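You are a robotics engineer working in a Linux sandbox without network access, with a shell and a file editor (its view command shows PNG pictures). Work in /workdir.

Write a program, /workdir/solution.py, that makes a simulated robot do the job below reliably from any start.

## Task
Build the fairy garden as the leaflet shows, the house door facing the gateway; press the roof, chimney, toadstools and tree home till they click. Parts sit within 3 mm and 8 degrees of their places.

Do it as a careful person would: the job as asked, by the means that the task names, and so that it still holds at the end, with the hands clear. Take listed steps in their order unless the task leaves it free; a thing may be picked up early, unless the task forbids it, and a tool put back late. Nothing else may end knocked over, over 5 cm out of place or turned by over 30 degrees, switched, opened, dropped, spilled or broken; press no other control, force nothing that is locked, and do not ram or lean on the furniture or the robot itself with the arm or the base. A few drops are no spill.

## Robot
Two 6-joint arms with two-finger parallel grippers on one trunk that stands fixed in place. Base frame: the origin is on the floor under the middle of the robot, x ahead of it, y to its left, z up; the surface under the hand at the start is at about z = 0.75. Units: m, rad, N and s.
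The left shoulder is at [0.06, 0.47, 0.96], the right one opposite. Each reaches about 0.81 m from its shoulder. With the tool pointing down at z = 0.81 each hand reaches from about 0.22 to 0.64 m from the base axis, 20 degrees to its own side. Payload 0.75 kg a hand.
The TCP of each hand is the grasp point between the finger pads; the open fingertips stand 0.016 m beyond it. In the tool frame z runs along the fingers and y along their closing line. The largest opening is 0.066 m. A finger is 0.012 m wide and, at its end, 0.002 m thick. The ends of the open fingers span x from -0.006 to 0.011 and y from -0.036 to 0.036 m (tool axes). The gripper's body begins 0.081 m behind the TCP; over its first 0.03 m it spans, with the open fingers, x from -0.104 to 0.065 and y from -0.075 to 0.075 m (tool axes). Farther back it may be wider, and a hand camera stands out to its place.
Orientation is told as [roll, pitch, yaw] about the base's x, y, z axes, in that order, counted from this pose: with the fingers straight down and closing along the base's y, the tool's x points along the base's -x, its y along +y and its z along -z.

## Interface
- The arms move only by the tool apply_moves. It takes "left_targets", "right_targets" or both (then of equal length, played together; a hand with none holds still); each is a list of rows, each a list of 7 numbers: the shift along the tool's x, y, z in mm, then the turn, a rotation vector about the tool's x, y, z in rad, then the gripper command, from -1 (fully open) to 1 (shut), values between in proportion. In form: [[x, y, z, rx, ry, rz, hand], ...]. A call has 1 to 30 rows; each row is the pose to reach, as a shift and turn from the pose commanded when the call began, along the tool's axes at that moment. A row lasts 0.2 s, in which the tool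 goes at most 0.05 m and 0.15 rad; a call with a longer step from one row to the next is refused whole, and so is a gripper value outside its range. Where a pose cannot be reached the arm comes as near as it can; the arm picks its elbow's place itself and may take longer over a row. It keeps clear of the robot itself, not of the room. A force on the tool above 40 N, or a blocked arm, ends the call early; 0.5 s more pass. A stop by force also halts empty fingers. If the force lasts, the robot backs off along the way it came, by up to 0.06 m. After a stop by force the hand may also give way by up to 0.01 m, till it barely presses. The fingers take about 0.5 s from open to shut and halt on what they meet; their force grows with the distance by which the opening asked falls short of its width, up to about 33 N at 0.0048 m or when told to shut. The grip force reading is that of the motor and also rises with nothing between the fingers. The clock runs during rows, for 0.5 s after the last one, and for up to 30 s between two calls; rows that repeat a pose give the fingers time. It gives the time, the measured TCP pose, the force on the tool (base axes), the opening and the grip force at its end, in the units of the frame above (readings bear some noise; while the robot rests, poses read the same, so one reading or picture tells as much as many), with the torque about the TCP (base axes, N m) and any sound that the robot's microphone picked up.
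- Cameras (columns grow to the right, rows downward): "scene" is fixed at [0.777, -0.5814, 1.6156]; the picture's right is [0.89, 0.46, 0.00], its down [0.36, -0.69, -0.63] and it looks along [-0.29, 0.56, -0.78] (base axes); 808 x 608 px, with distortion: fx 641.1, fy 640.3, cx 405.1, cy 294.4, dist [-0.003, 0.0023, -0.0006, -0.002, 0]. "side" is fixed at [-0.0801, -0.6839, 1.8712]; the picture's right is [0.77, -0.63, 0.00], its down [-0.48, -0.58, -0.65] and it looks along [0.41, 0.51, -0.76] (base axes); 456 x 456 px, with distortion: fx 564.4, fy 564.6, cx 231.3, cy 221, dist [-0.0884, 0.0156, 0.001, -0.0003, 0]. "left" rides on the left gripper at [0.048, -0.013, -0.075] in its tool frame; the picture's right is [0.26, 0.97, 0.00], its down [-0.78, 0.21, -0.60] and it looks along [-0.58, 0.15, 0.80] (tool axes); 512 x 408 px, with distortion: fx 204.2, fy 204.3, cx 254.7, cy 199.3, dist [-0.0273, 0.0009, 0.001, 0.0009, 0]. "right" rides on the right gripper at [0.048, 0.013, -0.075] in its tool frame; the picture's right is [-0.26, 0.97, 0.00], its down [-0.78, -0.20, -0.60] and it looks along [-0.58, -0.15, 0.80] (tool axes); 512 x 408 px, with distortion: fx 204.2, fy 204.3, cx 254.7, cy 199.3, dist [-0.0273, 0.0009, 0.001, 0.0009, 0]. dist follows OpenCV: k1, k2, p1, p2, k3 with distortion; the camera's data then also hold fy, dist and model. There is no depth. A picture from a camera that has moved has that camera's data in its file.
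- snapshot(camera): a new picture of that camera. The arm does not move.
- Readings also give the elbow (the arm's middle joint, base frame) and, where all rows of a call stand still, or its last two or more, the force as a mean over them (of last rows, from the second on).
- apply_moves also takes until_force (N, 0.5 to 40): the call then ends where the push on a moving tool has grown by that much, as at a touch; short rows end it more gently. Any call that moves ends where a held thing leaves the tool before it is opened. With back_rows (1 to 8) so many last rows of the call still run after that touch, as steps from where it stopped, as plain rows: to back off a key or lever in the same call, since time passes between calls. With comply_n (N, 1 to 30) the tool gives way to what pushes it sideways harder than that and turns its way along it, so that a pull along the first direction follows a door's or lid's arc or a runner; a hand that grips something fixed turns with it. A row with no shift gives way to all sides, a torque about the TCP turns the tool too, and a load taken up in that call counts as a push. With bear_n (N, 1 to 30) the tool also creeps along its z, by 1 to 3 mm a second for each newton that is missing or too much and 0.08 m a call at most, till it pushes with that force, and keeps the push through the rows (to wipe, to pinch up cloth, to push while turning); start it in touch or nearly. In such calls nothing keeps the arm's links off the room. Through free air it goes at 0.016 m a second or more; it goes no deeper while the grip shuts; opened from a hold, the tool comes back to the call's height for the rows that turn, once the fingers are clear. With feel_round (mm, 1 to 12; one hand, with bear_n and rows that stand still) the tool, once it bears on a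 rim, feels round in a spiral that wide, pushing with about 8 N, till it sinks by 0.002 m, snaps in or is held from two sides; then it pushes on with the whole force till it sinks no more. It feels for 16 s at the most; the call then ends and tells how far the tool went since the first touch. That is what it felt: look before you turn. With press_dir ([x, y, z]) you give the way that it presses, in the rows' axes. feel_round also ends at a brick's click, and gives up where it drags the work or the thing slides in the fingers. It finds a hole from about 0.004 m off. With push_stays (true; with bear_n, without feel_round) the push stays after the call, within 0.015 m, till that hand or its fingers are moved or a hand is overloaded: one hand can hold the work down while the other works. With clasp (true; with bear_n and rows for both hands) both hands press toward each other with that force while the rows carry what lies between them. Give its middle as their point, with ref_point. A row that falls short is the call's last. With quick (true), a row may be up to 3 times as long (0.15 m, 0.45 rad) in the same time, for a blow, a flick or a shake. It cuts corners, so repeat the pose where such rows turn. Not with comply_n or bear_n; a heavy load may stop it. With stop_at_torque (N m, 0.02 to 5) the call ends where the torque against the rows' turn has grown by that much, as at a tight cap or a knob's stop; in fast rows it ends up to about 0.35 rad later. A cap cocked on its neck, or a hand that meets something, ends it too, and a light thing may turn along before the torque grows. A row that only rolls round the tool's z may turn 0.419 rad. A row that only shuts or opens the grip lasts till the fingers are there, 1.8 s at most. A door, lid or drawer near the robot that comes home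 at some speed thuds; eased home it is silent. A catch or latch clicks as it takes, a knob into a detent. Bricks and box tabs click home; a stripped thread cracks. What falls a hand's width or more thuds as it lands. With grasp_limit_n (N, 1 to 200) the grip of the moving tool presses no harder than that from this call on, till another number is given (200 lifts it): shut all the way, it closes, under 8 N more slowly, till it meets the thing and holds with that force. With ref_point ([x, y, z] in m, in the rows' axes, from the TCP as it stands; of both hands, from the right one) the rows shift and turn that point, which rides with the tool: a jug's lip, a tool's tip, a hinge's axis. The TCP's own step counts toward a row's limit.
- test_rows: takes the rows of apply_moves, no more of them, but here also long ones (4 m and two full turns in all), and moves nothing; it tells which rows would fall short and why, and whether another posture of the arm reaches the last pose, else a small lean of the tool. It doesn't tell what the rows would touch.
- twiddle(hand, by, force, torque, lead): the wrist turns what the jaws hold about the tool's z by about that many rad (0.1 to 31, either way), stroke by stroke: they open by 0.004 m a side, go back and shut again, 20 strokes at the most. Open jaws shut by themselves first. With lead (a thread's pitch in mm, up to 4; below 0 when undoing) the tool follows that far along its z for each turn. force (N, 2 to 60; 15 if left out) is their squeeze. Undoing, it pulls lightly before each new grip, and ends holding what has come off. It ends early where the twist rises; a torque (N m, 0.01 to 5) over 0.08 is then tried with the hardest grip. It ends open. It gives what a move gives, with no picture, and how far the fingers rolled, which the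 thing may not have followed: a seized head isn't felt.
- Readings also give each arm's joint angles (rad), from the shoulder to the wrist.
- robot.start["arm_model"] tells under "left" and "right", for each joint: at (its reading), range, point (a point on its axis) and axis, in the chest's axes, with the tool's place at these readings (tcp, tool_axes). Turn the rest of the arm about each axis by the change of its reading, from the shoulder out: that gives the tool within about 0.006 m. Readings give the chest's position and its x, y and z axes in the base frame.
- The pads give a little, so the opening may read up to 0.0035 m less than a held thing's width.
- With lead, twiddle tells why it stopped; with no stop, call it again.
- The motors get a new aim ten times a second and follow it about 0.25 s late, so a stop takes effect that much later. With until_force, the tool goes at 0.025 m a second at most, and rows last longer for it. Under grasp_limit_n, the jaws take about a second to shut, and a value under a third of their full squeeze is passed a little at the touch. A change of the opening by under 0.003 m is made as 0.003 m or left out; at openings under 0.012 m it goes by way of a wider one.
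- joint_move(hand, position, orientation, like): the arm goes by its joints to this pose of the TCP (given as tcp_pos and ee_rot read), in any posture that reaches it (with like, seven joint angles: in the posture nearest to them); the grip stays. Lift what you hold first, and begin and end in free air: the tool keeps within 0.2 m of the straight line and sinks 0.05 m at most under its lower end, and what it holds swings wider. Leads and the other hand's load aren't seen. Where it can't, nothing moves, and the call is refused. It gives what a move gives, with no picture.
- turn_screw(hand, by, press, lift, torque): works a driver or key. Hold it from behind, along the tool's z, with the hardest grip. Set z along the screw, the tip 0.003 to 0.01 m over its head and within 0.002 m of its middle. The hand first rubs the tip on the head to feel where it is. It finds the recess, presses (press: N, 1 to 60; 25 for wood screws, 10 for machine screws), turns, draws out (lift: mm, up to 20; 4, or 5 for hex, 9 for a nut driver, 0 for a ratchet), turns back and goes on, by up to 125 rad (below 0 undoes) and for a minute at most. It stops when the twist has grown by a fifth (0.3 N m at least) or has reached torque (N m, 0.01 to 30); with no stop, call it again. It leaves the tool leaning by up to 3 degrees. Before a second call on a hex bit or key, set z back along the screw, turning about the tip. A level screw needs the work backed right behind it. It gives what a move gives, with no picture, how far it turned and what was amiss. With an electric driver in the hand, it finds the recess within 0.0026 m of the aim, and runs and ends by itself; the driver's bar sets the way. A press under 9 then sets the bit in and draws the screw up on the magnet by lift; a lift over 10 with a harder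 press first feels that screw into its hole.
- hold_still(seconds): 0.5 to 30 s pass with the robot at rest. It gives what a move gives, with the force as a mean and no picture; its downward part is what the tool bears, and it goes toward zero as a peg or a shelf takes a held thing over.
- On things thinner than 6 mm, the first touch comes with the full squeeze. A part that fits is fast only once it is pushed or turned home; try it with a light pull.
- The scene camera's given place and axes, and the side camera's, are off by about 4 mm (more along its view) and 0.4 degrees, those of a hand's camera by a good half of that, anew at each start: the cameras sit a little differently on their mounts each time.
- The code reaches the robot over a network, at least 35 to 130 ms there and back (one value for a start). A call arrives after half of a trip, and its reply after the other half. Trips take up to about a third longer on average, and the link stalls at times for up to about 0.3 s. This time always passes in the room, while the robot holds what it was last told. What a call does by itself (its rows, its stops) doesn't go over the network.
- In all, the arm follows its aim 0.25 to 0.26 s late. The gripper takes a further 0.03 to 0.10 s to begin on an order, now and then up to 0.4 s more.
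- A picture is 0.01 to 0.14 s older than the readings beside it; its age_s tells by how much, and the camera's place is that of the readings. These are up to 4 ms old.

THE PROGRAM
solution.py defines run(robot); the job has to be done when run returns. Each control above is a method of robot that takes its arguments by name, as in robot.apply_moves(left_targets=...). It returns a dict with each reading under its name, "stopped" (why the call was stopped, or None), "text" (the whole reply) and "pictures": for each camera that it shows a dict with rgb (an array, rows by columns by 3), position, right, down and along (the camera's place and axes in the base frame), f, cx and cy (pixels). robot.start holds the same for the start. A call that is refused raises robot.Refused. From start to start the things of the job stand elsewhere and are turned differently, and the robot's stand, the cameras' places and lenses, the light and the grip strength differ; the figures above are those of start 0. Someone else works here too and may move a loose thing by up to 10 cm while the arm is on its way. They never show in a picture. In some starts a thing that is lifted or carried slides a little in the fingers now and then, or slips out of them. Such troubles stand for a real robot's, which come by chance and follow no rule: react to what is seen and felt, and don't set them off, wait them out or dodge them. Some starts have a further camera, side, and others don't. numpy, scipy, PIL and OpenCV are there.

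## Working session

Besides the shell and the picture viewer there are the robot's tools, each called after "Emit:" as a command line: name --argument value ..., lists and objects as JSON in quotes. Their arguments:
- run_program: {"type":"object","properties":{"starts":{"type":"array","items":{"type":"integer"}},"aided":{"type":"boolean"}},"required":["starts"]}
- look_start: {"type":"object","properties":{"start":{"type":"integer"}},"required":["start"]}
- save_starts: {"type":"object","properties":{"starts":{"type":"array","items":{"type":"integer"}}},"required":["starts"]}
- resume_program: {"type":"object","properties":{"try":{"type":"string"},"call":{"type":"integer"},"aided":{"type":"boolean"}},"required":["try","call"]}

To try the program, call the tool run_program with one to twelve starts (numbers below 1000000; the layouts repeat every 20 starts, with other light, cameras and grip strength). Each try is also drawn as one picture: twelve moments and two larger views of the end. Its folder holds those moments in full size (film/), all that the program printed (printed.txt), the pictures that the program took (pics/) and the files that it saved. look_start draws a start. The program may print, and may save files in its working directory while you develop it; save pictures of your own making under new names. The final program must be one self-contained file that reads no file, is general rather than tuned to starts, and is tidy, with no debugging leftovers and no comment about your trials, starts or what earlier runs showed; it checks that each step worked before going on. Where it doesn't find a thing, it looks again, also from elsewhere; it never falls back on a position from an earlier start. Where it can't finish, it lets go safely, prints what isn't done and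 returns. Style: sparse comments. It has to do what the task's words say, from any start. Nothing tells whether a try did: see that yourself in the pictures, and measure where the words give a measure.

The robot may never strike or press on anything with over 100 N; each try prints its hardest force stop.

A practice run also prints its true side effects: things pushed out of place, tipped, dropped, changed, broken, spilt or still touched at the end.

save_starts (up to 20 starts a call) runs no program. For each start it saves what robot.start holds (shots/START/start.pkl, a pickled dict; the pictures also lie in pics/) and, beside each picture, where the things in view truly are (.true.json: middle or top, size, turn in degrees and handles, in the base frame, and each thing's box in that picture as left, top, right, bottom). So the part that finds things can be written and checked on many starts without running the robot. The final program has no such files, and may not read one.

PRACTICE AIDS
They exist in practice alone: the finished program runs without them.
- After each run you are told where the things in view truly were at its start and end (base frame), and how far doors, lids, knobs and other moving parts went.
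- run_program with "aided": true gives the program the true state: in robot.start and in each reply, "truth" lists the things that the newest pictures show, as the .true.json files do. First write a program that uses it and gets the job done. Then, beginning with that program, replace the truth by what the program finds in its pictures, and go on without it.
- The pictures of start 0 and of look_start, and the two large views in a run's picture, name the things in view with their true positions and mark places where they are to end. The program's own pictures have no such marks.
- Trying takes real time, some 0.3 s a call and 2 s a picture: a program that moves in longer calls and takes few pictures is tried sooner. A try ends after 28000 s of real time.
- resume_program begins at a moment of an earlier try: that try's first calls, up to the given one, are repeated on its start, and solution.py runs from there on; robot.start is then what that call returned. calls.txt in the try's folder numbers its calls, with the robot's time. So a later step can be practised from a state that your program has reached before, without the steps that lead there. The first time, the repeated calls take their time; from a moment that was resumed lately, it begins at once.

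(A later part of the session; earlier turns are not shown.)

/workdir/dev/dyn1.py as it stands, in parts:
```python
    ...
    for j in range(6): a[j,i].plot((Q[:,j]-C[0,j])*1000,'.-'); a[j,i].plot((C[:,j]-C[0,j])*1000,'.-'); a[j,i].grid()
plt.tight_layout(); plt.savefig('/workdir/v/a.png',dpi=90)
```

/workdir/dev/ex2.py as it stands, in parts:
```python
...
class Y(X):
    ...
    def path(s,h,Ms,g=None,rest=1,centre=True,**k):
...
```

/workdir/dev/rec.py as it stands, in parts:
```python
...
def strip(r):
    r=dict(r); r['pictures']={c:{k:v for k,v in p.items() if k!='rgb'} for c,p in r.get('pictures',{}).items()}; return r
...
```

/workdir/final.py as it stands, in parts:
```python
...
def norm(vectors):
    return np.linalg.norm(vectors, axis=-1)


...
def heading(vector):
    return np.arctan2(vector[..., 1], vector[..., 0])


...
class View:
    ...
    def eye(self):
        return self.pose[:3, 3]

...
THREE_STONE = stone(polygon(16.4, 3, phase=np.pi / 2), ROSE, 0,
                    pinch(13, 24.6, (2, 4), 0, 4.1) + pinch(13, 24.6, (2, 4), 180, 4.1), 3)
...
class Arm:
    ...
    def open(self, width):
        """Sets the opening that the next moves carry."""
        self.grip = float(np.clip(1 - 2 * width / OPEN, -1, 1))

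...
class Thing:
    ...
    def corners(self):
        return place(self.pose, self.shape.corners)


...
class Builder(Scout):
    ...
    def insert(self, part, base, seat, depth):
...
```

Emit:
run_program --starts '[133,134,135,136,137,138,139,140,141,142,143,144]'

```text
start 133: the program ran to its end; ended at 1371 s after 977 calls; force stops 0; side effects: none; picture: runs/036_start133/film.png
truly, at the start (base frame, m): garden saucer middle [0.553, 0.147, 0.767], turned -91.0 degrees; pot house middle [0.314, 0.059, 0.777], turned -17.0 degrees; round stepping stone middle [0.678, -0.274, 0.758], turned 84.0 degrees; square stepping stone middle [0.505, -0.017, 0.758], turned -14.0 degrees; three-sided stepping stone middle [0.393, 0.044, 0.758], turned -87.0 degrees; little flower pot middle [0.429, -0.057, 0.769], turned -151.0 degrees; fence panel middle [0.466, 0.422, 0.78], turned -89.0 degrees; fence panel middle [0.511, 0.422, 0.78], turned -89.0 degrees; fence panel middle [0.556, 0.423, 0.78], turned -89.0 degrees; garden gateway middle [0.601, 0.424, 0.798], turned -89.0 degrees; house roof middle [0.628, -0.189, 0.768], turned 62.0 degrees; chimney middle [0.372, 0.241, 0.756], turned 103.0 degrees; tall stalk middle [0.358, 0.284, 0.757], turned -105.0 degrees; red toadstool cap middle [0.446, -0.199, 0.76], turned 81.0 degrees; short stalk middle [0.394, 0.484, 0.757], turned -123.0 degrees; orange toadstool cap middle [0.289, -0.093, 0.759], turned 96.0 degrees
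truly, at the end (base frame, m): garden saucer middle [0.378, 0.036, 0.767], turned -97.0 degrees; pot house middle [0.44, 0.054, 0.798], turned -93.0 degrees; round stepping stone middle [0.383, 0.06, 0.779], turned -163.0 degrees; square stepping stone middle [0.347, 0.062, 0.779], turned -97.0 degrees; three-sided stepping stone middle [0.317, 0.043, 0.779], turned -97.0 degrees; little flower pot middle [0.346, -0.006, 0.79], turned -38.0 degrees; fence panel middle [0.296, -0.022, 0.79], turned 125.0 degrees; fence panel middle [0.344, -0.059, 0.79], turned -20.0 degrees; fence panel middle [0.32, 0.118, 0.79], turned 35.0 degrees; garden gateway middle [0.282, 0.045, 0.808], turned -98.0 degrees; house roof middle [0.44, 0.054, 0.837], turned 41.0 degrees; chimney middle [0.44, 0.054, 0.861], turned -169.0 degrees; tall stalk middle [0.443, -0.014, 0.799], turned -179.0 degrees; red toadstool cap middle [0.443, -0.014, 0.83], turned 149.0 degrees; short stalk middle [0.4, -0.049, 0.79], turned 160.0 degrees; orange toadstool cap middle [0.4, -0.049, 0.811], turned 58.0 degrees
The garden is built.

start 134: the program ran to its end; ended at 1343 s after 954 calls; force stops 0; side effects: none; picture: runs/036_start134/film.png
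truly, at the start (base frame, m): garden saucer middle [0.545, 0.04, 0.767], turned -90.0 degrees; pot house middle [0.355, -0.259, 0.777], turned -101.0 degrees; round stepping stone middle [0.388, -0.007, 0.758], turned 14.0 degrees; square stepping stone middle [0.348, -0.051, 0.758], turned -168.0 degrees; three-sided stepping stone middle [0.312, -0.137, 0.758], turned 86.0 degrees; little flower pot middle [0.626, -0.265, 0.769], turned 13.0 degrees; fence panel middle [0.45, 0.34, 0.78], turned -90.0 degrees; fence panel middle [0.495, 0.34, 0.78], turned -90.0 degrees; fence panel middle [0.54, 0.34, 0.78], turned -90.0 degrees; garden gateway middle [0.585, 0.34, 0.798], turned -90.0 degrees; house roof middle [0.718, -0.214, 0.768], turned 29.0 degrees; chimney middle [0.392, 0.229, 0.756], turned 98.0 degrees; tall stalk middle [0.493, 0.2, 0.757], turned 25.0 degrees; red toadstool cap middle [0.53, -0.435, 0.76], turned 86.0 degrees; short stalk middle [0.469, 0.417, 0.757], turned 108.0 degrees; orange toadstool cap middle [0.57, -0.156, 0.759], turned 95.0 degrees
truly, at the end (base frame, m): garden saucer middle [0.364, 0.015, 0.767], turned -91.0 degrees; pot house middle [0.422, 0.039, 0.798], turned -83.0 degrees; round stepping stone middle [0.366, 0.04, 0.779], turned -31.0 degrees; square stepping stone middle [0.33, 0.038, 0.779], turned -89.0 degrees; three-sided stepping stone middle [0.295, 0.019, 0.779], turned 30.0 degrees; little flower pot middle [0.335, -0.03, 0.79], turned 136.0 degrees; fence panel middle [0.287, -0.051, 0.79], turned -49.0 degrees; fence panel middle [0.339, -0.083, 0.79], turned -15.0 degrees; fence panel middle [0.298, 0.092, 0.79], turned -139.0 degrees; garden gateway middle [0.267, 0.015, 0.808], turned -91.0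 degrees; house roof middle [0.422, 0.039, 0.837], turned 118.0 degrees; chimney middle [0.422, 0.039, 0.861], turned 45.0 degrees; tall stalk middle [0.433, -0.029, 0.799], turned -135.0 degrees; red toadstool cap middle [0.433, -0.029, 0.83], turned -100.0 degrees; short stalk middle [0.394, -0.068, 0.79], turned 89.0 degrees; orange toadstool cap middle [0.394, -0.068, 0.811], turned 138.0 degrees
The garden is built.

start 135: the program ran to its end; ended at 1305 s after 954 calls; force stops 0; side effects: none; picture: runs/036_start135/film.png
truly, at the start (base frame, m): garden saucer middle [0.545, 0.04, 0.767], turned -90.0 degrees; pot house middle [0.735, -0.254, 0.777], turned 81.0 degrees; round stepping stone middle [0.485, -0.361, 0.758], turned -107.0 degrees; square stepping stone middle [0.317, -0.206, 0.758], turned 37.0 degrees; three-sided stepping stone middle [0.554, -0.148, 0.758], turned -75.0 degrees; little flower pot middle [0.395, -0.206, 0.769], turned -145.0 degrees; fence panel middle [0.45, 0.34, 0.78], turned -90.0 degrees; fence panel middle [0.495, 0.34, 0.78], turned -90.0 degrees; fence panel middle [0.54, 0.34, 0.78], turned -90.0 degrees; garden gateway middle [0.585, 0.34, 0.798], turned -90.0 degrees; house roof middle [0.286, -0.068, 0.768], turned -65.0 degrees; chimney middle [0.696, 0.266, 0.756], turned -34.0 degrees; tall stalk middle [0.493, 0.19, 0.757], turned -161.0 degrees; red toadstool cap middle [0.593, -0.322, 0.76], turned -75.0 degrees; short stalk middle [0.46, 0.405, 0.757], turned 150.0 degrees; orange toadstool cap middle [0.518, -0.279, 0.759], turned 58.0 degrees
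truly, at the end (base frame, m): garden saucer middle [0.352, 0.007, 0.767], turned -87.0 degrees; pot house middle [0.409, 0.034, 0.798], turned -84.0 degrees; round stepping stone middle [0.353, 0.032, 0.779], turned 0.0 degrees; square stepping stone middle [0.317, 0.027, 0.779], turned 2.0 degrees; three-sided stepping stone middle [0.29, 0.004, 0.779], turned -87.0 degrees; little flower pot middle [0.327, -0.04, 0.79], turned 38.0 degrees; fence panel middle [0.28, -0.064, 0.79], turned -45.0 degrees; fence panel middle [0.334, -0.092, 0.79], turned -11.0 degrees; fence panel middle [0.281, 0.078, 0.79], turned -135.0 degrees; garden gateway middle [0.255, 0.001, 0.808], turned -87.0 degrees; house roof middle [0.409, 0.034, 0.837], turned -104.0 degrees; chimney middle [0.409, 0.034, 0.861], turned -143.0 degrees; tall stalk middle [0.424, -0.032, 0.799], turned 170.0 degrees; red toadstool cap middle [0.424, -0.032, 0.83], turned -42.0 degrees; short stalk middle [0.388, -0.073, 0.79], turned -179.0 degrees; orange toadstool cap middle [0.388, -0.073, 0.811], turned 149.0 degrees
The garden is built.

start 136: the program ran to its end; ended at 1370 s after 926 calls; force stops 0; side effects: none; picture: runs/036_start136/film.png
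truly, at the start (base frame, m): garden saucer middle [0.594, 0.067, 0.767], turned -88.0 degrees; pot house middle [0.33, -0.045, 0.777], turned 112.0 degrees; round stepping stone middle [0.632, -0.156, 0.758], turned -131.0 degrees; square stepping stone middle [0.465, -0.118, 0.758], turned -6.0 degrees; three-sided stepping stone middle [0.627, -0.219, 0.758], turned -166.0 degrees; little flower pot middle [0.762, -0.222, 0.769], turned 93.0 degrees; fence panel middle [0.379, 0.401, 0.78], turned -109.0 degrees; fence panel middle [0.422, 0.386, 0.78], turned -109.0 degrees; fence panel middle [0.464, 0.372, 0.78], turned -109.0 degrees; garden gateway middle [0.507, 0.357, 0.798], turned -109.0 degrees; house roof middle [0.54, -0.121, 0.768], turned -112.0 degrees; chimney middle [0.414, 0.015, 0.756], turned 114.0 degrees; tall stalk middle [0.407, 0.058, 0.757], turned 131.0 degrees; red toadstool cap middle [0.401, -0.295, 0.76], turned 62.0 degrees; short stalk middle [0.412, 0.183, 0.757], turned 34.0 degrees; orange toadstool cap middle [0.653, -0.304, 0.759], turned 178.0 degrees
truly, at the end (base frame, m): garden saucer middle [0.356, 0.031, 0.767], turned -89.0 degrees; pot house middle [0.415, 0.057, 0.798], turned -85.0 degrees; round stepping stone middle [0.358, 0.056, 0.779], turned -85.0 degrees; square stepping stone middle [0.322, 0.052, 0.779], turned -89.0 degrees; three-sided stepping stone middle [0.289, 0.027, 0.779], turned 150.0 degrees; little flower pot middle [0.329, -0.014, 0.79], turned 35.0 degrees; fence panel middle [0.282, -0.037, 0.79], turned 133.0 degrees; fence panel middle [0.335, -0.067, 0.79], turned 167.0 degrees; fence panel middle [0.288, 0.106, 0.79], turned -137.0 degrees; garden gateway middle [0.259, 0.029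, 0.808], turned -90.0 degrees; house roof middle [0.415, 0.057, 0.837], turned -2.0 degrees; chimney middle [0.415, 0.057, 0.861], turned -86.0 degrees; tall stalk middle [0.427, -0.01, 0.799], turned -178.0 degrees; red toadstool cap middle [0.427, -0.01, 0.83], turned -175.0 degrees; short stalk middle [0.389, -0.05, 0.79], turned 150.0 degrees; orange toadstool cap middle [0.389, -0.05, 0.811], turned 148.0 degrees
The garden is built.

start 137: the program ran to its end; ended at 1280 s after 953 calls; force stops 0; side effects: none; picture: runs/036_start137/film.png
truly, at the start (base frame, m): garden saucer middle [0.514, 0.035, 0.767], turned 179.0 degrees; pot house middle [0.568, -0.349, 0.777], turned 99.0 degrees; round stepping stone middle [0.556, -0.165, 0.758], turned -118.0 degrees; square stepping stone middle [0.461, -0.23, 0.758], turned 153.0 degrees; three-sided stepping stone middle [0.3, -0.007, 0.758], turned 101.0 degrees; little flower pot middle [0.4, -0.341, 0.769], turned 139.0 degrees; fence panel middle [0.45, 0.34, 0.78], turned -90.0 degrees; fence panel middle [0.495, 0.34, 0.78], turned -90.0 degrees; fence panel middle [0.54, 0.34, 0.78], turned -90.0 degrees; garden gateway middle [0.585, 0.34, 0.798], turned -90.0 degrees; house roof middle [0.713, -0.328, 0.768], turned -76.0 degrees; chimney middle [0.672, 0.272, 0.756], turned 81.0 degrees; tall stalk middle [0.476, 0.396, 0.757], turned -171.0 degrees; red toadstool cap middle [0.287, -0.088, 0.76], turned -118.0 degrees; short stalk middle [0.604, 0.205, 0.757], turned 78.0 degrees; orange toadstool cap middle [0.396, -0.17, 0.759], turned -89.0 degrees
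truly, at the end (base frame, m): garden saucer middle [0.352, 0.01, 0.767], turned -179.0 degrees; pot house middle [0.378, -0.048, 0.798], turned -175.0 degrees; round stepping stone middle [0.377, 0.008, 0.779], turned -72.0 degrees; square stepping stone middle [0.374, 0.045, 0.779], turned -179.0 degrees; three-sided stepping stone middle [0.351, 0.071, 0.779], turned -179.0 degrees; little flower pot middle [0.306, 0.036, 0.79], turned 156.0 degrees; fence panel middle [0.283, 0.084, 0.79], turned -137.0 degrees; fence panel middle [0.253, 0.031, 0.79], turned -102.0 degrees; fence panel middle [0.426, 0.079, 0.79], turned -47.0 degrees; garden gateway middle [0.348, 0.107, 0.808], turned -178.0 degrees; house roof middle [0.378, -0.048, 0.837], turned 19.0 degrees; chimney middle [0.378, -0.048, 0.861], turned 52.0 degrees; tall stalk middle [0.312, -0.061, 0.799], turned -103.0 degrees; red toadstool cap middle [0.312, -0.061, 0.83], turned 168.0 degrees; short stalk middle [0.271, -0.024, 0.79], turned 73.0 degrees; orange toadstool cap middle [0.271, -0.024, 0.811], turned 91.0 degrees
The garden is built.

start 138: the program ran to its end; ended at 1582 s after 1079 calls; force stops 0; side effects: none; picture: runs/036_start138/film.png
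truly, at the start (base frame, m): garden saucer middle [0.537, 0.062, 0.767], turned -90.0 degrees; pot house middle [0.553, -0.261, 0.777], turned 55.0 degrees; round stepping stone middle [0.309, -0.311, 0.758], turned 6.0 degrees; square stepping stone middle [0.317, 0.031, 0.758], turned -111.0 degrees; three-sided stepping stone middle [0.356, -0.075, 0.758], turned -82.0 degrees; little flower pot middle [0.556, -0.387, 0.769], turned -36.0 degrees; fence panel middle [0.437, 0.422, 0.78], turned -113.0 degrees; fence panel middle [0.478, 0.404, 0.78], turned -113.0 degrees; fence panel middle [0.52, 0.386, 0.78], turned -113.0 degrees; garden gateway middle [0.561, 0.369, 0.798], turned -113.0 degrees; house roof middle [0.667, -0.154, 0.77], turned -93.0 degrees; chimney middle [0.632, 0.322, 0.756], turned -95.0 degrees; tall stalk middle [0.374, 0.175, 0.757], turned -111.0 degrees; red toadstool cap middle [0.408, -0.148, 0.76], turned -18.0 degrees; short stalk middle [0.703, 0.272, 0.757], turned -70.0 degrees; orange toadstool cap middle [0.525, -0.121, 0.759], turned 134.0 degrees
truly, at the end (base frame, m): garden saucer middle [0.355, 0.022, 0.767], turned -88.0 degrees; pot house middle [0.413, 0.049, 0.798], turned -83.0 degrees; round stepping stone middle [0.356, 0.048, 0.779], turned -49.0 degrees; square stepping stone middle [0.32, 0.043, 0.779], turned 3.0 degrees; three-sided stepping stone middle [0.287, 0.024, 0.779], turned 32.0 degrees; little flower pot middle [0.329, -0.024, 0.79], turned 41.0 degrees; fence panel middle [0.282, -0.048, 0.79], turned 134.0 degrees; fence panel middle [0.336, -0.077, 0.79], turned 169.0 degrees; fence panel middle [0.285, 0.095, 0.79], turned 44.0 degrees; garden gateway middle [0.258, 0.017, 0.808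], turned -89.0 degrees; house roof middle [0.413, 0.049, 0.837], turned -151.0 degrees; chimney middle [0.413, 0.049, 0.861], turned -55.0 degrees; tall stalk middle [0.427, -0.017, 0.799], turned -179.0 degrees; red toadstool cap middle [0.427, -0.017, 0.83], turned -46.0 degrees; short stalk middle [0.39, -0.058, 0.79], turned -178.0 degrees; orange toadstool cap middle [0.39, -0.058, 0.811], turned 167.0 degrees
The garden is built.

start 139: the program ran to its end; ended at 1379 s after 1003 calls; force stops 0; side effects: none; picture: runs/036_start139/film.png
truly, at the start (base frame, m): garden saucer middle [0.545, 0.09, 0.767], turned -90.0 degrees; pot house middle [0.287, -0.289, 0.777], turned -25.0 degrees; round stepping stone middle [0.639, -0.179, 0.758], turned 17.0 degrees; square stepping stone middle [0.576, -0.174, 0.758], turned 131.0 degrees; three-sided stepping stone middle [0.393, -0.086, 0.758], turned 45.0 degrees; little flower pot middle [0.563, -0.228, 0.769], turned 116.0 degrees; fence panel middle [0.43, 0.434, 0.78], turned -88.0 degrees; fence panel middle [0.475, 0.436, 0.78], turned -88.0 degrees; fence panel middle [0.52, 0.437, 0.78], turned -88.0 degrees; garden gateway middle [0.565, 0.439, 0.798], turned -88.0 degrees; house roof middle [0.46, -0.15, 0.768], turned -8.0 degrees; chimney middle [0.704, 0.176, 0.756], turned -13.0 degrees; tall stalk middle [0.364, 0.109, 0.757], turned 148.0 degrees; red toadstool cap middle [0.287, 0.002, 0.76], turned -11.0 degrees; short stalk middle [0.375, 0.018, 0.757], turned -47.0 degrees; orange toadstool cap middle [0.464, -0.077, 0.759], turned -147.0 degrees
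truly, at the end (base frame, m): garden saucer middle [0.354, 0.018, 0.767], turned -92.0 degrees; pot house middle [0.414, 0.04, 0.798], turned -85.0 degrees; round stepping stone middle [0.358, 0.042, 0.779], turned 90.0 degrees; square stepping stone middle [0.321, 0.04, 0.779], turned 88.0 degrees; three-sided stepping stone middle [0.287, 0.024, 0.779], turned 27.0 degrees; little flower pot middle [0.325, -0.027, 0.79], turned -142.0 degrees; fence panel middle [0.276, -0.047, 0.79], turned -51.0 degrees; fence panel middle [0.328, -0.08, 0.79], turned -16.0 degrees; fence panel middle [0.29, 0.096, 0.79], turned -141.0 degrees; garden gateway middle [0.257, 0.02, 0.808], turned -92.0 degrees; house roof middle [0.414, 0.04, 0.837], turned 71.0 degrees; chimney middle [0.414, 0.04, 0.861], turned 137.0 degrees; tall stalk middle [0.423, -0.027, 0.799], turned 148.0 degrees; red toadstool cap middle [0.423, -0.027, 0.83], turned 80.0 degrees; short stalk middle [0.383, -0.066, 0.79], turned -168.0 degrees; orange toadstool cap middle [0.383, -0.066, 0.811], turned 138.0 degrees
The garden is built.

start 140: the program ran to its end; ended at 1362 s after 1048 calls; force stops 0; side effects: none; picture: runs/036_start140/film.png
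truly, at the start (base frame, m): garden saucer middle [0.539, 0.013, 0.767], turned -94.0 degrees; pot house middle [0.506, -0.404, 0.777], turned -88.0 degrees; round stepping stone middle [0.436, -0.342, 0.758], turned 97.0 degrees; square stepping stone middle [0.556, -0.168, 0.758], turned -123.0 degrees; three-sided stepping stone middle [0.507, -0.161, 0.758], turned 79.0 degrees; little flower pot middle [0.708, -0.285, 0.769], turned 154.0 degrees; fence panel middle [0.422, 0.335, 0.78], turned -93.0 degrees; fence panel middle [0.467, 0.333, 0.78], turned -93.0 degrees; fence panel middle [0.512, 0.331, 0.78], turned -93.0 degrees; garden gateway middle [0.557, 0.329, 0.798], turned -93.0 degrees; house roof middle [0.426, -0.239, 0.768], turned 21.0 degrees; chimney middle [0.354, 0.378, 0.756], turned 162.0 degrees; tall stalk middle [0.626, 0.196, 0.757], turned 53.0 degrees; red toadstool cap middle [0.358, -0.066, 0.76], turned -125.0 degrees; short stalk middle [0.628, 0.397, 0.757], turned -4.0 degrees; orange toadstool cap middle [0.268, -0.263, 0.759], turned -140.0 degrees
truly, at the end (base frame, m): garden saucer middle [0.356, 0.008, 0.767], turned -99.0 degrees; pot house middle [0.418, 0.024, 0.798], turned -95.0 degrees; round stepping stone middle [0.362, 0.033, 0.779], turned 29.0 degrees; square stepping stone middle [0.326, 0.035, 0.779], turned 172.0 degrees; three-sided stepping stone middle [0.288, 0.014, 0.779], turned 142.0 degrees; little flower pot middle [0.323, -0.031, 0.79], turned 146.0 degrees; fence panel middle [0.271, -0.047, 0.79], turned -57.0 degrees; fence panel middle [0.319, -0.086, 0.79], turned -22.0 degrees; fence panel middle [0.301, 0.093, 0.79], turned -146.0 degrees; garden gateway middle [0.26, 0.021, 0.808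], turned -99.0 degrees; house roof middle [0.418, 0.024, 0.837], turned -28.0 degrees; chimney middle [0.418, 0.024, 0.861], turned -168.0 degrees; tall stalk middle [0.419, -0.044, 0.799], turned -127.0 degrees; red toadstool cap middle [0.419, -0.044, 0.83], turned -148.0 degrees; short stalk middle [0.375, -0.078, 0.79], turned 158.0 degrees; orange toadstool cap middle [0.375, -0.078, 0.811], turned -165.0 degrees
The garden is built.

start 141: the program ran to its end; ended at 1651 s after 1124 calls; force stops 0; side effects: none; picture: runs/036_start141/film.png
truly, at the start (base frame, m): garden saucer middle [0.366, 0.008, 0.767], turned 179.0 degrees; pot house middle [0.617, -0.259, 0.777], turned 76.0 degrees; round stepping stone middle [0.518, -0.163, 0.758], turned -68.0 degrees; square stepping stone middle [0.344, 0.173, 0.758], turned -131.0 degrees; three-sided stepping stone middle [0.325, -0.312, 0.758], turned -96.0 degrees; little flower pot middle [0.742, -0.253, 0.769], turned -139.0 degrees; fence panel middle [0.452, 0.365, 0.78], turned -92.0 degrees; fence panel middle [0.497, 0.363, 0.78], turned -92.0 degrees; fence panel middle [0.542, 0.362, 0.78], turned -92.0 degrees; garden gateway middle [0.587, 0.36, 0.798], turned -92.0 degrees; house roof middle [0.579, -0.055, 0.773], turned 65.0 degrees; chimney middle [0.506, 0.451, 0.756], turned 57.0 degrees; tall stalk middle [0.663, 0.282, 0.757], turned -15.0 degrees; red toadstool cap middle [0.414, -0.182, 0.76], turned 136.0 degrees; short stalk middle [0.371, 0.38, 0.757], turned -162.0 degrees; orange toadstool cap middle [0.656, -0.396, 0.759], turned 147.0 degrees
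truly, at the end (base frame, m): garden saucer middle [0.373, 0.019, 0.767], turned -179.0 degrees; pot house middle [0.4, -0.038, 0.798], turned -173.0 degrees; round stepping stone middle [0.398, 0.017, 0.779], turned -117.0 degrees; square stepping stone middle [0.395, 0.053, 0.779], turned -179.0 degrees; three-sided stepping stone middle [0.371, 0.08, 0.779], turned -179.0 degrees; little flower pot middle [0.327, 0.044, 0.79], turned -166.0 degrees; fence panel middle [0.304, 0.092, 0.79], turned -137.0 degrees; fence panel middle [0.274, 0.039, 0.79], turned -102.0 degrees; fence panel middle [0.447, 0.088, 0.79], turned 133.0 degrees; garden gateway middle [0.368, 0.116, 0.808], turned -178.0 degrees; house roof middle [0.4, -0.038, 0.837], turned 3.0 degrees; chimney middle [0.4, -0.038, 0.861], turned 170.0 degrees; tall stalk middle [0.333, -0.052, 0.799], turned 77.0 degrees; red toadstool cap middle [0.333, -0.052, 0.83], turned 77.0 degrees; short stalk middle [0.292, -0.015, 0.79], turned 46.0 degrees; orange toadstool cap middle [0.292, -0.015, 0.811], turned 178.0 degrees
The garden is built.

start 142: the program ran to its end; ended at 1410 s after 976 calls; force stops 0; side effects: none; picture: runs/036_start142/film.png
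truly, at the start (base frame, m): garden saucer middle [0.545, 0.04, 0.767], turned -90.0 degrees; pot house middle [0.39, -0.376, 0.777], turned 60.0 degrees; round stepping stone middle [0.403, -0.165, 0.758], turned -168.0 degrees; square stepping stone middle [0.471, -0.336, 0.758], turned -114.0 degrees; three-sided stepping stone middle [0.374, -0.112, 0.758], turned 67.0 degrees; little flower pot middle [0.632, -0.289, 0.769], turned -145.0 degrees; fence panel middle [0.45, 0.34, 0.78], turned -90.0 degrees; fence panel middle [0.495, 0.34, 0.78], turned -90.0 degrees; fence panel middle [0.54, 0.34, 0.78], turned -90.0 degrees; garden gateway middle [0.585, 0.34, 0.798], turned -90.0 degrees; house roof middle [0.613, -0.146, 0.771], turned 2.0 degrees; chimney middle [0.638, 0.206, 0.756], turned -124.0 degrees; tall stalk middle [0.379, 0.17, 0.757], turned 103.0 degrees; red toadstool cap middle [0.435, -0.239, 0.76], turned -95.0 degrees; short stalk middle [0.592, 0.416, 0.757], turned 179.0 degrees; orange toadstool cap middle [0.492, -0.217, 0.759], turned 163.0 degrees
truly, at the end (base frame, m): garden saucer middle [0.354, 0.054, 0.767], turned -87.0 degrees; pot house middle [0.411, 0.082, 0.798], turned -81.0 degrees; round stepping stone middle [0.354, 0.079, 0.779], turned 152.0 degrees; square stepping stone middle [0.319, 0.075, 0.779], turned 3.0 degrees; three-sided stepping stone middle [0.285, 0.046, 0.779], turned 153.0 degrees; little flower pot middle [0.329, 0.007, 0.79], turned 157.0 degrees; fence panel middle [0.282, -0.017, 0.79], turned -45.0 degrees; fence panel middle [0.336, -0.046, 0.79], turned -10.0 degrees; fence panel middle [0.283, 0.125, 0.79], turned -135.0 degrees; garden gateway middle [0.257, 0.047, 0.808], turned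 -87.0 degrees; house roof middle [0.411, 0.082, 0.837], turned 17.0 degrees; chimney middle [0.411, 0.082, 0.861], turned 45.0 degrees; tall stalk middle [0.426, 0.015, 0.799], turned 175.0 degrees; red toadstool cap middle [0.426, 0.015, 0.83], turned -138.0 degrees; short stalk middle [0.39, -0.027, 0.79], turned -102.0 degrees; orange toadstool cap middle [0.39, -0.027, 0.811], turned 149.0 degrees
The garden is built.

start 143: the program ran to its end; ended at 1273 s after 877 calls; force stops 0; side effects: none; picture: runs/036_start143/film.png
truly, at the start (base frame, m): garden saucer middle [0.422, 0.027, 0.767], turned 179.0 degrees; pot house middle [0.635, -0.353, 0.777], turned -107.0 degrees; round stepping stone middle [0.451, -0.4, 0.758], turned -108.0 degrees; square stepping stone middle [0.692, -0.265, 0.758], turned -166.0 degrees; three-sided stepping stone middle [0.582, -0.115, 0.758], turned -72.0 degrees; little flower pot middle [0.422, -0.145, 0.769], turned -88.0 degrees; fence panel middle [0.443, 0.366, 0.78], turned -92.0 degrees; fence panel middle [0.488, 0.364, 0.78], turned -92.0 degrees; fence panel middle [0.533, 0.363, 0.78], turned -92.0 degrees; garden gateway middle [0.578, 0.362, 0.798], turned -92.0 degrees; house roof middle [0.451, -0.262, 0.768], turned -73.0 degrees; chimney middle [0.384, 0.378, 0.756], turned -92.0 degrees; tall stalk middle [0.685, 0.312, 0.757], turned -143.0 degrees; red toadstool cap middle [0.334, -0.158, 0.76], turned 133.0 degrees; short stalk middle [0.646, 0.059, 0.757], turned 121.0 degrees; orange toadstool cap middle [0.336, -0.234, 0.759], turned 90.0 degrees
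truly, at the end (base frame, m): garden saucer middle [0.364, 0.017, 0.767], turned 177.0 degrees; pot house middle [0.386, -0.042, 0.798], turned -179.0 degrees; round stepping stone middle [0.39, 0.013, 0.779], turned 38.0 degrees; square stepping stone middle [0.389, 0.05, 0.779], turned -93.0 degrees; three-sided stepping stone middle [0.373, 0.085, 0.779], turned -63.0 degrees; little flower pot middle [0.322, 0.047, 0.79], turned -105.0 degrees; fence panel middle [0.301, 0.096, 0.79], turned 38.0 degrees; fence panel middle [0.267, 0.046, 0.79], turned -106.0 degrees; fence panel middle [0.443, 0.08, 0.79], turned -52.0 degrees; garden gateway middle [0.368, 0.114, 0.808], turned 176.0 degrees; house roof middle [0.386, -0.042, 0.837], turned -9.0 degrees; chimney middle [0.386, -0.042, 0.861], turned 56.0 degrees; tall stalk middle [0.318, -0.05, 0.799], turned 163.0 degrees; red toadstool cap middle [0.318, -0.05, 0.83], turned 158.0 degrees; short stalk middle [0.281, -0.01, 0.79], turned 88.0 degrees; orange toadstool cap middle [0.281, -0.01, 0.811], turned 102.0 degrees
The garden is built.

start 144: the program ran to its end; ended at 1538 s after 1010 calls; force stops 0; side effects: none; picture: runs/036_start144/film.png
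truly, at the start (base frame, m): garden saucer middle [0.578, 0.046, 0.767], turned -91.0 degrees; pot house middle [0.592, -0.295, 0.777], turned 40.0 degrees; round stepping stone middle [0.481, -0.398, 0.758], turned -4.0 degrees; square stepping stone middle [0.58, -0.384, 0.758], turned -108.0 degrees; three-sided stepping stone middle [0.414, -0.181, 0.758], turned 111.0 degrees; little flower pot middle [0.543, -0.143, 0.769], turned 106.0 degrees; fence panel middle [0.368, 0.349, 0.78], turned -96.0 degrees; fence panel middle [0.413, 0.344, 0.78], turned -96.0 degrees; fence panel middle [0.458, 0.339, 0.78], turned -96.0 degrees; garden gateway middle [0.502, 0.335, 0.798], turned -96.0 degrees; house roof middle [0.359, -0.05, 0.768], turned 178.0 degrees; chimney middle [0.367, 0.091, 0.756], turned 105.0 degrees; tall stalk middle [0.7, 0.31, 0.757], turned -26.0 degrees; red toadstool cap middle [0.313, -0.197, 0.76], turned -154.0 degrees; short stalk middle [0.34, 0.419, 0.757], turned 99.0 degrees; orange toadstool cap middle [0.469, -0.19, 0.759], turned 37.0 degrees
truly, at the end (base frame, m): garden saucer middle [0.355, 0.019, 0.767], turned -91.0 degrees; pot house middle [0.415, 0.043, 0.798], turned -86.0 degrees; round stepping stone middle [0.357, 0.044, 0.779], turned 131.0 degrees; square stepping stone middle [0.322, 0.042, 0.779], turned 1.0 degrees; three-sided stepping stone middle [0.287, 0.024, 0.779], turned 31.0 degrees; little flower pot middle [0.328, -0.024, 0.79], turned -119.0 degrees; fence panel middle [0.279, -0.047, 0.79], turned -49.0 degrees; fence panel middle [0.331, -0.079, 0.79], turned -14.0 degrees; fence panel middle [0.289, 0.095, 0.79], turned -139.0 degrees; garden gateway middle [0.258, 0.019, 0.808],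 turned -90.0 degrees; house roof middle [0.415, 0.043, 0.837], turned -85.0 degrees; chimney middle [0.415, 0.043, 0.861], turned 33.0 degrees; tall stalk middle [0.425, -0.024, 0.799], turned -178.0 degrees; red toadstool cap middle [0.425, -0.024, 0.83], turned 132.0 degrees; short stalk middle [0.386, -0.063, 0.79], turned 177.0 degrees; orange toadstool cap middle [0.386, -0.063, 0.811], turned 66.0 degrees
The garden is built.
```

```bash
cd /workdir && ls runs/036_start133 runs/036_start133/film | head -40; cat runs/036_start133/printed.txt | head; grep -n "def judge" -A45 dev/job.py; sed -n 1,400p src/d_kit.py | grep -n "STEPS" -A25 | head -60
```

```text
runs/036_start133:
calls.txt
film
film.png
pics
printed.txt
solution.py

runs/036_start133/film:
00_0s.png
01_38s.png
02_105s.png
03_156s.png
04_217s.png
05_305s.png
06_487s.png
07_667s.png
08_831s.png
09_971s.png
10_1203s.png
11_1371s.png
The garden is built.
55:def judge(T):
56-    """differences of the true end state from the plan"""
57-    if not T: return ''
58-    S=tpose([t for t in T if t['name']=='garden saucer'][0]); yaw=np.degrees(heading(S[:3,0])); bad=[]; P={'saucer':np.eye(4)}
59-    H=[.779,.779,.779,.798,.837,.861,.799,.79,.83,.811,.79,.817,.79,.79,.79,.808]
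60-    for (n,k,b,seat,*_),h in zip(STEPS,H):
61-        P[n]=P[b]@seat; c=[t for t in T if t['name']==TRUE.get(n,'fence panel' if 'fence' in n else None)]
62-        if not c: bad.append(n+'?') if n!='tree' else 0; continue
63-        d=lambda t:place(inverse(S),np.array(t['centre']))[0][:2]-P[n][:2,3]
64-        t=min(c,key=lambda t:norm(d(t))); dy=(t['yaw']-yaw+180)%360-180
65-        if norm(d(t))>(0.0065 if 'three' in n else 0.003) or abs(t['centre'][2]-h)>0.0015 or t['tilt']>4 or n=='house' and not -7<=dy<=7.5 or n=='gateway' and abs(dy)>8: bad.append(f"{n} {(d(t)/MM).round()} dz {(t['centre'][2]-h)/MM:.0f} tilt {t['tilt']} yaw {dy:.0f}")
66-    return 'OK' if not bad else 'BAD '+'; '.join(bad)
67-def main(robot,body,resume=None):
68-    cv2.setNumThreads(1); R=G['R']=Rec2(robot); G['f']=open('dev.txt','w')
69-    try:
70-        if resume:
71-            R.base=resume[1]; B=restore(*resume)
72-            for a in B.arms.values(): a.note(robot.start)
73-        else: B=Builder(R)
74-        body(B)
75-    except Exception: log('CRASH',traceback.format_exc()); print(traceback.format_exc()[-300:])
76-    finally:
77-        try: R.snapshot(camera='scene'); log('JUDGE',judge(R.truth),'| undone',B.undone())
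78-        except Exception: log('nojudge',traceback.format_exc()[-200:])
79-        log('END clock',R.last.get('clock'),'cpu',round(time.process_time()),'MB',resource.getrusage(0).ru_maxrss//1024); R.dump(); pickle.dump(G['fits'],open('fits.pkl','wb'))
227:STEPS = [("round stone", ROUND_STONE, "saucer", socket("round stone"), 9, False),
228-         ("square stone", SQUARE_STONE, "saucer", socket("square stone"), 9, False),
229-         ("three-sided stone", THREE_STONE, "saucer", socket("three-sided stone"), 9, False),
230-         ("house", HOUSE, "saucer", socket("house", np.radians(4)), 9, False),
231-         ("roof", ROOF, "house", seat(0, 0, 47), 7, True),
232-         ("chimney", CHIMNEY, "roof", seat(0, 0, 29), 7.8, True),
233-         ("tall stalk", TALL_STALK, "saucer", seat(*PEG_HOLES["tall stalk"], LAWN - 8.5), 8.5, True),
234-         ("short stalk", SHORT_STALK, "saucer", seat(*PEG_HOLES["short stalk"], LAWN - 8.5), 8.5, True),
235-         ("red cap", RED_CAP, "tall stalk", seat(0, 0, 48.8), 5.7, True),
236-         ("orange cap", ORANGE_CAP, "short stalk", seat(0, 0, 30.8), 5.7, True),
237-         ("flower pot", POT, "saucer", socket("flower pot"), 9, False),
238-         ("tree", TREE, "saucer", seat(*PEG_HOLES["tree"], LAWN - 8.5), 8.5, True),
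239-         *((f"fence {k + 1}", FENCE, "saucer", spot @ seat(0, 0, LAWN - 7.5), 7.5, False) for k, spot in enumerate(FENCE_PLACES)),
240-         ("gateway", GATEWAY, "saucer", GATE_PLACE @ seat(0, 0, LAWN - 8.3), 8.3, False)]
```

View /workdir/runs/036_start133/film.png

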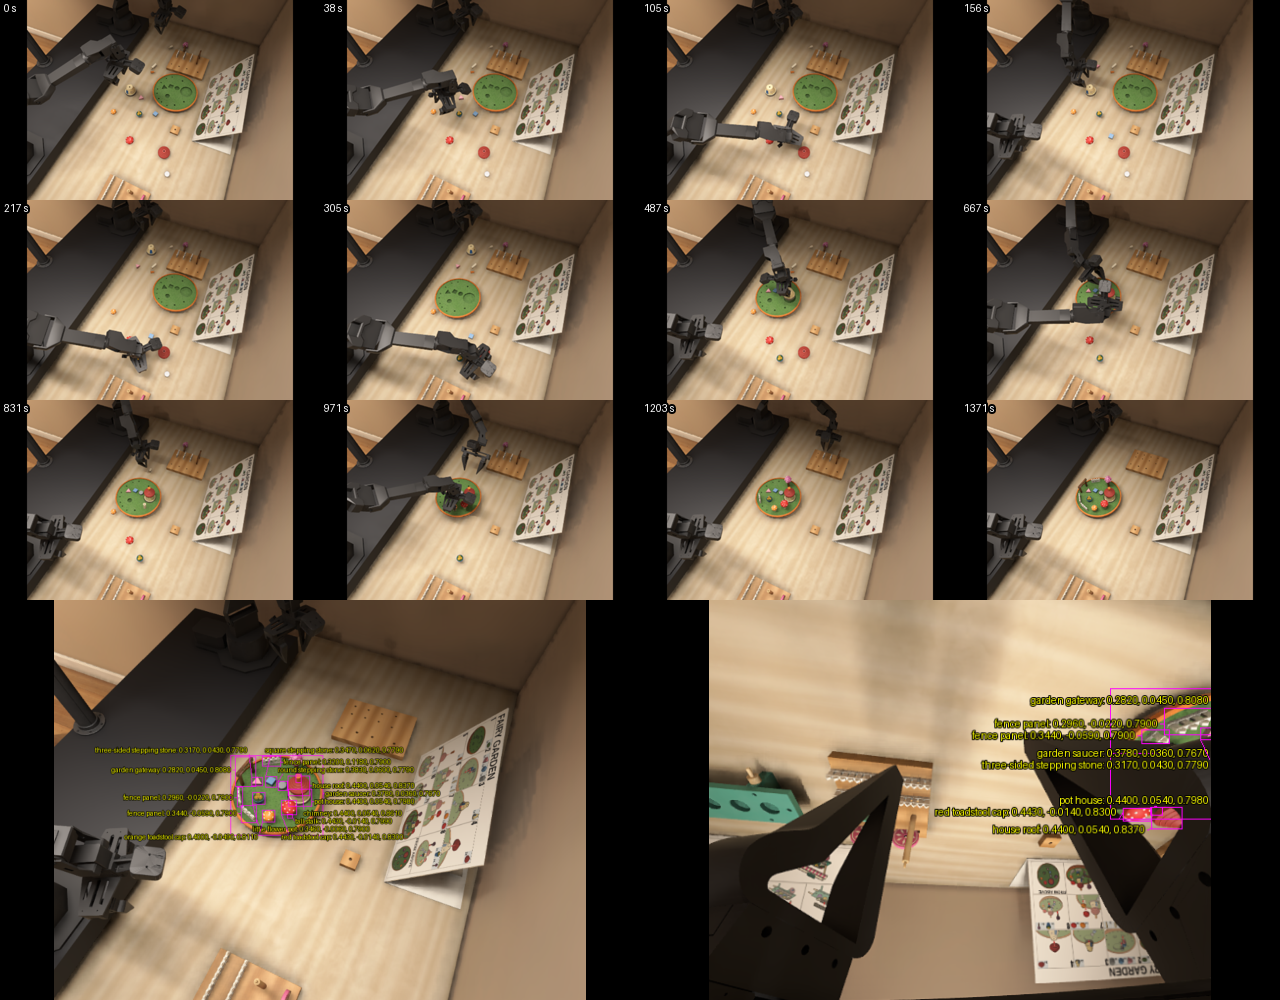

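```bash
cd /workdir && cat > dev/ends.py <<'EOF'
"""rows: start, then x y z yaw (mm, deg) of saucer house round square three pot f f f gate roof chimney tall red short orange"""
import sys,numpy as np
sys.path.insert(0,'/workdir'); import final as F
names='saucer house round square three pot f f f gate roof chimney tall red short orange'.split()
P={'saucer':np.eye(4)}
for n,k,b,seat,*_ in F.STEPS: P[n]=P[b]@seat
key={'house':'house','round':'round stone','square':'square stone','three':'three-sided stone','pot':'flower pot','gate':'gateway','roof':'roof','chimney':'chimney','tall':'tall stalk','red':'red cap','short':'short stalk','orange':'orange cap'}
H=dict(house=798,round=779,square=779,three=779,pot=790,f=790,gate=808,roof=837,chimney=861,tall=799,red=830,short=790,orange=811)
w=lambda a,p:(a+p/2)%p-p/2
for line in open(sys.argv[1]):
    if not line.strip(): continue
    v=np.array(line.replace(';',' ').split(),float); s,v=int(v[0]),v[1:].reshape(16,4); a=np.radians(v[0,3]); R=np.array([[np.cos(a),np.sin(a)],[-np.sin(a),np.cos(a)]])
    worst=(0,''); dz=0; yaws=[]; used=set()
    for n,r in zip(names[1:],v[1:]):
        xy=R@(r[:2]-v[0,:2]); k=key.get(n) or min((f'fence {i}' for i in (1,2,3)),key=lambda k:np.linalg.norm(P[k][:2,3]*1e3-xy)); used.add(k)
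        goal=P[k][:2,3]*1e3; dy=r[3]-v[0,3]-np.degrees(F.heading(P[k][:3,0]))*(n!='house')
        if n=='three':
            b=np.radians(r[3]-v[0,3]); corners=F.THREE_STONE.shape.corners[:,:2]*1e3; c=(corners.min(0)+corners.max(0))/2
            xy=xy-np.array([[np.cos(b),-np.sin(b)],[np.sin(b),np.cos(b)]])@c
        worst=max(worst,(np.linalg.norm(xy-goal),n)); dz=max(dz,abs(r[2]-H[n]))
        p=dict(house=360,square=90,three=120,f=180,gate=360).get(n)
        if p: yaws.append(f'{n} {w(dy,p):+.0f}')
    print(s,f'parts {len(used)} worst xy {worst[0]:.1f} ({worst[1]}) dz {dz:.0f} |',' '.join(yaws))
EOF
cat > dev/e036.txt <<'EOF'
133 378 36 767 -97;440 54 798 -93;383 60 779 -163;347 62 779 -97;317 43 779 -97;346 -6 790 -38;296 -22 790 125;344 -59 790 -20;320 118 790 35;282 45 808 -98;440 54 837 41;440 54 861 -169;443 -14 799 0;443 -14 830 0;400 -49 790 0;400 -49 811 0
134 364 15 767 -91;422 39 798 -83;366 40 779 -31;330 38 779 -89;295 19 779 30;335 -30 790 136;287 -51 790 -49;339 -83 790 -15;298 92 790 -139;267 15 808 -91;422 39 837 0;422 39 861 0;433 -29 799 0;433 -29 830 0;394 -68 790 0;394 -68 811 0
135 352 7 767 -87;409 34 798 -84;353 32 779 0;317 27 779 2;290 4 779 -87;327 -40 790 38;280 -64 790 -45;334 -92 790 -11;281 78 790 -135;255 1 808 -87;409 34 837 0;409 34 861 0;424 -32 799 0;424 -32 830 0;388 -73 790 0;388 -73 811 0
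136 356 31 767 -89;415 57 798 -85;358 56 779 -85;322 52 779 -89;289 27 779 150;329 -14 790 35;282 -37 790 133;335 -67 790 167;288 106 790 -137;259 29 808 -90;415 57 837 0;415 57 861 0;427 -10 799 0;427 -10 830 0;389 -50 790 0;389 -50 811 0
137 352 10 767 -179;378 -48 798 -175;377 8 779 -72;374 45 779 -179;351 71 779 -179;306 36 790 156;283 84 790 -137;253 31 790 -102;426 79 790 -47;348 107 808 -178;378 -48 837 0;378 -48 861 0;312 -61 799 0;312 -61 830 0;271 -24 790 0;271 -24 811 0
138 355 22 767 -88;413 49 798 -83;356 48 779 -49;320 43 779 3;287 24 779 32;329 -24 790 41;282 -48 790 134;336 -77 790 169;285 95 790 44;258 17 808 -89;413 49 837 0;413 49 861 0;427 -17 799 0;427 -17 830 0;390 -58 790 0;390 -58 811 0
139 354 18 767 -92;414 40 798 -85;358 42 779 90;321 40 779 88;287 24 779 27;325 -27 790 -142;276 -47 790 -51;328 -80 790 -16;290 96 790 -141;257 20 808 -92;414 40 837 0;414 40 861 0;423 -27 799 0;423 -27 830 0;383 -66 790 0;383 -66 811 0
140 356 8 767 -99;418 24 798 -95;362 33 779 29;326 35 779 172;288 14 779 142;323 -31 790 146;271 -47 790 -57;319 -86 790 -22;301 93 790 -146;260 21 808 -99;418 24 837 0;418 24 861 0;419 -44 799 0;419 -44 830 0;375 -78 790 0;375 -78 811 0
141 373 19 767 -179;400 -38 798 -173;398 17 779 -117;395 53 779 -179;371 80 779 -179;327 44 790 -166;304 92 790 -137;274 39 790 -102;447 88 790 133;368 116 808 -178;400 -38 837 0;400 -38 861 0;333 -52 799 0;333 -52 830 0;292 -15 790 0;292 -15 811 0
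142 354 54 767 -87;411 82 798 -81;354 79 779 152;319 75 779 3;285 46 779 153;329 7 790 157;282 -17 790 -45;336 -46 790 -10;283 125 790 -135;257 47 808 -87;411 82 837 0;411 82 861 0;426 15 799 0;426 15 830 0;390 -27 790 0;390 -27 811 0
143 364 17 767 177;386 -42 798 -179;390 13 779 38;389 50 779 -93;373 85 779 -63;322 47 790 -105;301 96 790 38;267 46 790 -106;443 80 790 -52;368 114 808 176;386 -42 837 0;386 -42 861 0;318 -50 799 0;318 -50 830 0;281 -10 790 0;281 -10 811 0
144 355 19 767 -91;415 43 798 -86;357 44 779 131;322 42 779 1;287 24 779 31;328 -24 790 -119;279 -47 790 -49;331 -79 790 -14;289 95 790 -139;258 19 808 -90;415 43 837 0;415 43 861 0;425 -24 799 0;425 -24 830 0;386 -63 790 0;386 -63 811 0
EOF
OMP_NUM_THREADS=1 python dev/ends.py dev/e036.txt
cat > dev/endpics.py <<'EOF'
import sys,glob,cv2,numpy as np
run=sys.argv[1]; tiles=[]
for d in sorted(glob.glob(f'/workdir/runs/{run}_*')):
    im=cv2.imread(sorted(glob.glob(d+'/film/*.png'))[-1]); h=cv2.cvtColor(im,cv2.COLOR_BGR2HSV)
    m=((h[...,0]>32)&(h[...,0]<60)&(h[...,1]>90)&(h[...,2]>50)).astype(np.float32); m=cv2.blur(m,(91,91)); y,x=np.unravel_index(m.argmax(),m.shape)
    r=int(im.shape[1]*0.105); t=cv2.resize(im[max(y-r-10,0):y+r-10,max(x-r+5,0):x+r+5],(400,400),interpolation=cv2.INTER_CUBIC); cv2.putText(t,d[-3:],(5,25),0,0.8,(255,255,0),2); tiles.append(t)
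while len(tiles)%4: tiles.append(0*tiles[0])
cv2.imwrite('/workdir/v/a.png',np.vstack([np.hstack(tiles[i:i+4]) for i in range(0,len(tiles),4)]))
EOF
python dev/endpics.py 036; for d in runs/036_*; do echo -n "$(basename $d): "; grep -ci "snap\b\|click" $d/calls.txt; done; head -5 runs/036_start133/calls.txt | cut -c1-250
```

```text
133 parts 15 worst xy 1.4 (roof) dz 0 | house +4 square +0 three +0 f +0 f +0 f +0 gate -1
134 parts 15 worst xy 1.3 (pot) dz 0 | house +8 square +2 three +1 f +0 f -1 f +0 gate +0
135 parts 15 worst xy 1.1 (gate) dz 0 | house +3 square -1 three +0 f +0 f -1 f +0 gate +0
136 parts 15 worst xy 1.7 (gate) dz 0 | house +4 square +0 three -1 f +0 f -1 f +0 gate -1
137 parts 15 worst xy 0.9 (three) dz 0 | house +4 square +0 three +0 f +0 f +0 f +0 gate +1
138 parts 15 worst xy 1.0 (round) dz 0 | house +5 square +1 three +0 f +0 f +0 f +0 gate -1
139 parts 15 worst xy 1.5 (roof) dz 0 | house +7 square +0 three -1 f -1 f -1 f -1 gate +0
140 parts 15 worst xy 1.4 (pot) dz 0 | house +4 square +1 three +1 f +0 f +0 f +1 gate +0
141 parts 15 worst xy 1.3 (pot) dz 0 | house +6 square +0 three +0 f +0 f +0 f +0 gate +1
142 parts 15 worst xy 1.5 (three) dz 0 | house +6 square +0 three +0 f +0 f +0 f +0 gate +0
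143 parts 15 worst xy 1.9 (three) dz 0 | house +4 square +0 three +0 f -1 f +0 f -1 gate -1
144 parts 15 worst xy 1.7 (pot) dz 0 | house +5 square +2 three +2 f +0 f +0 f +0 gate +1
036_start133: 0
036_start134: 0
036_start135: 0
036_start136: 0
036_start137: 0
036_start138: 0
036_start139: 0
036_start140: 0
036_start141: 0
036_start142: 0
036_start143: 0
036_start144: 0
1 2.0 s apply_moves
2 5.6 s apply_moves
3 8.6 s apply_moves
4 8.6 s snapshot
5 11.4 s apply_moves
```

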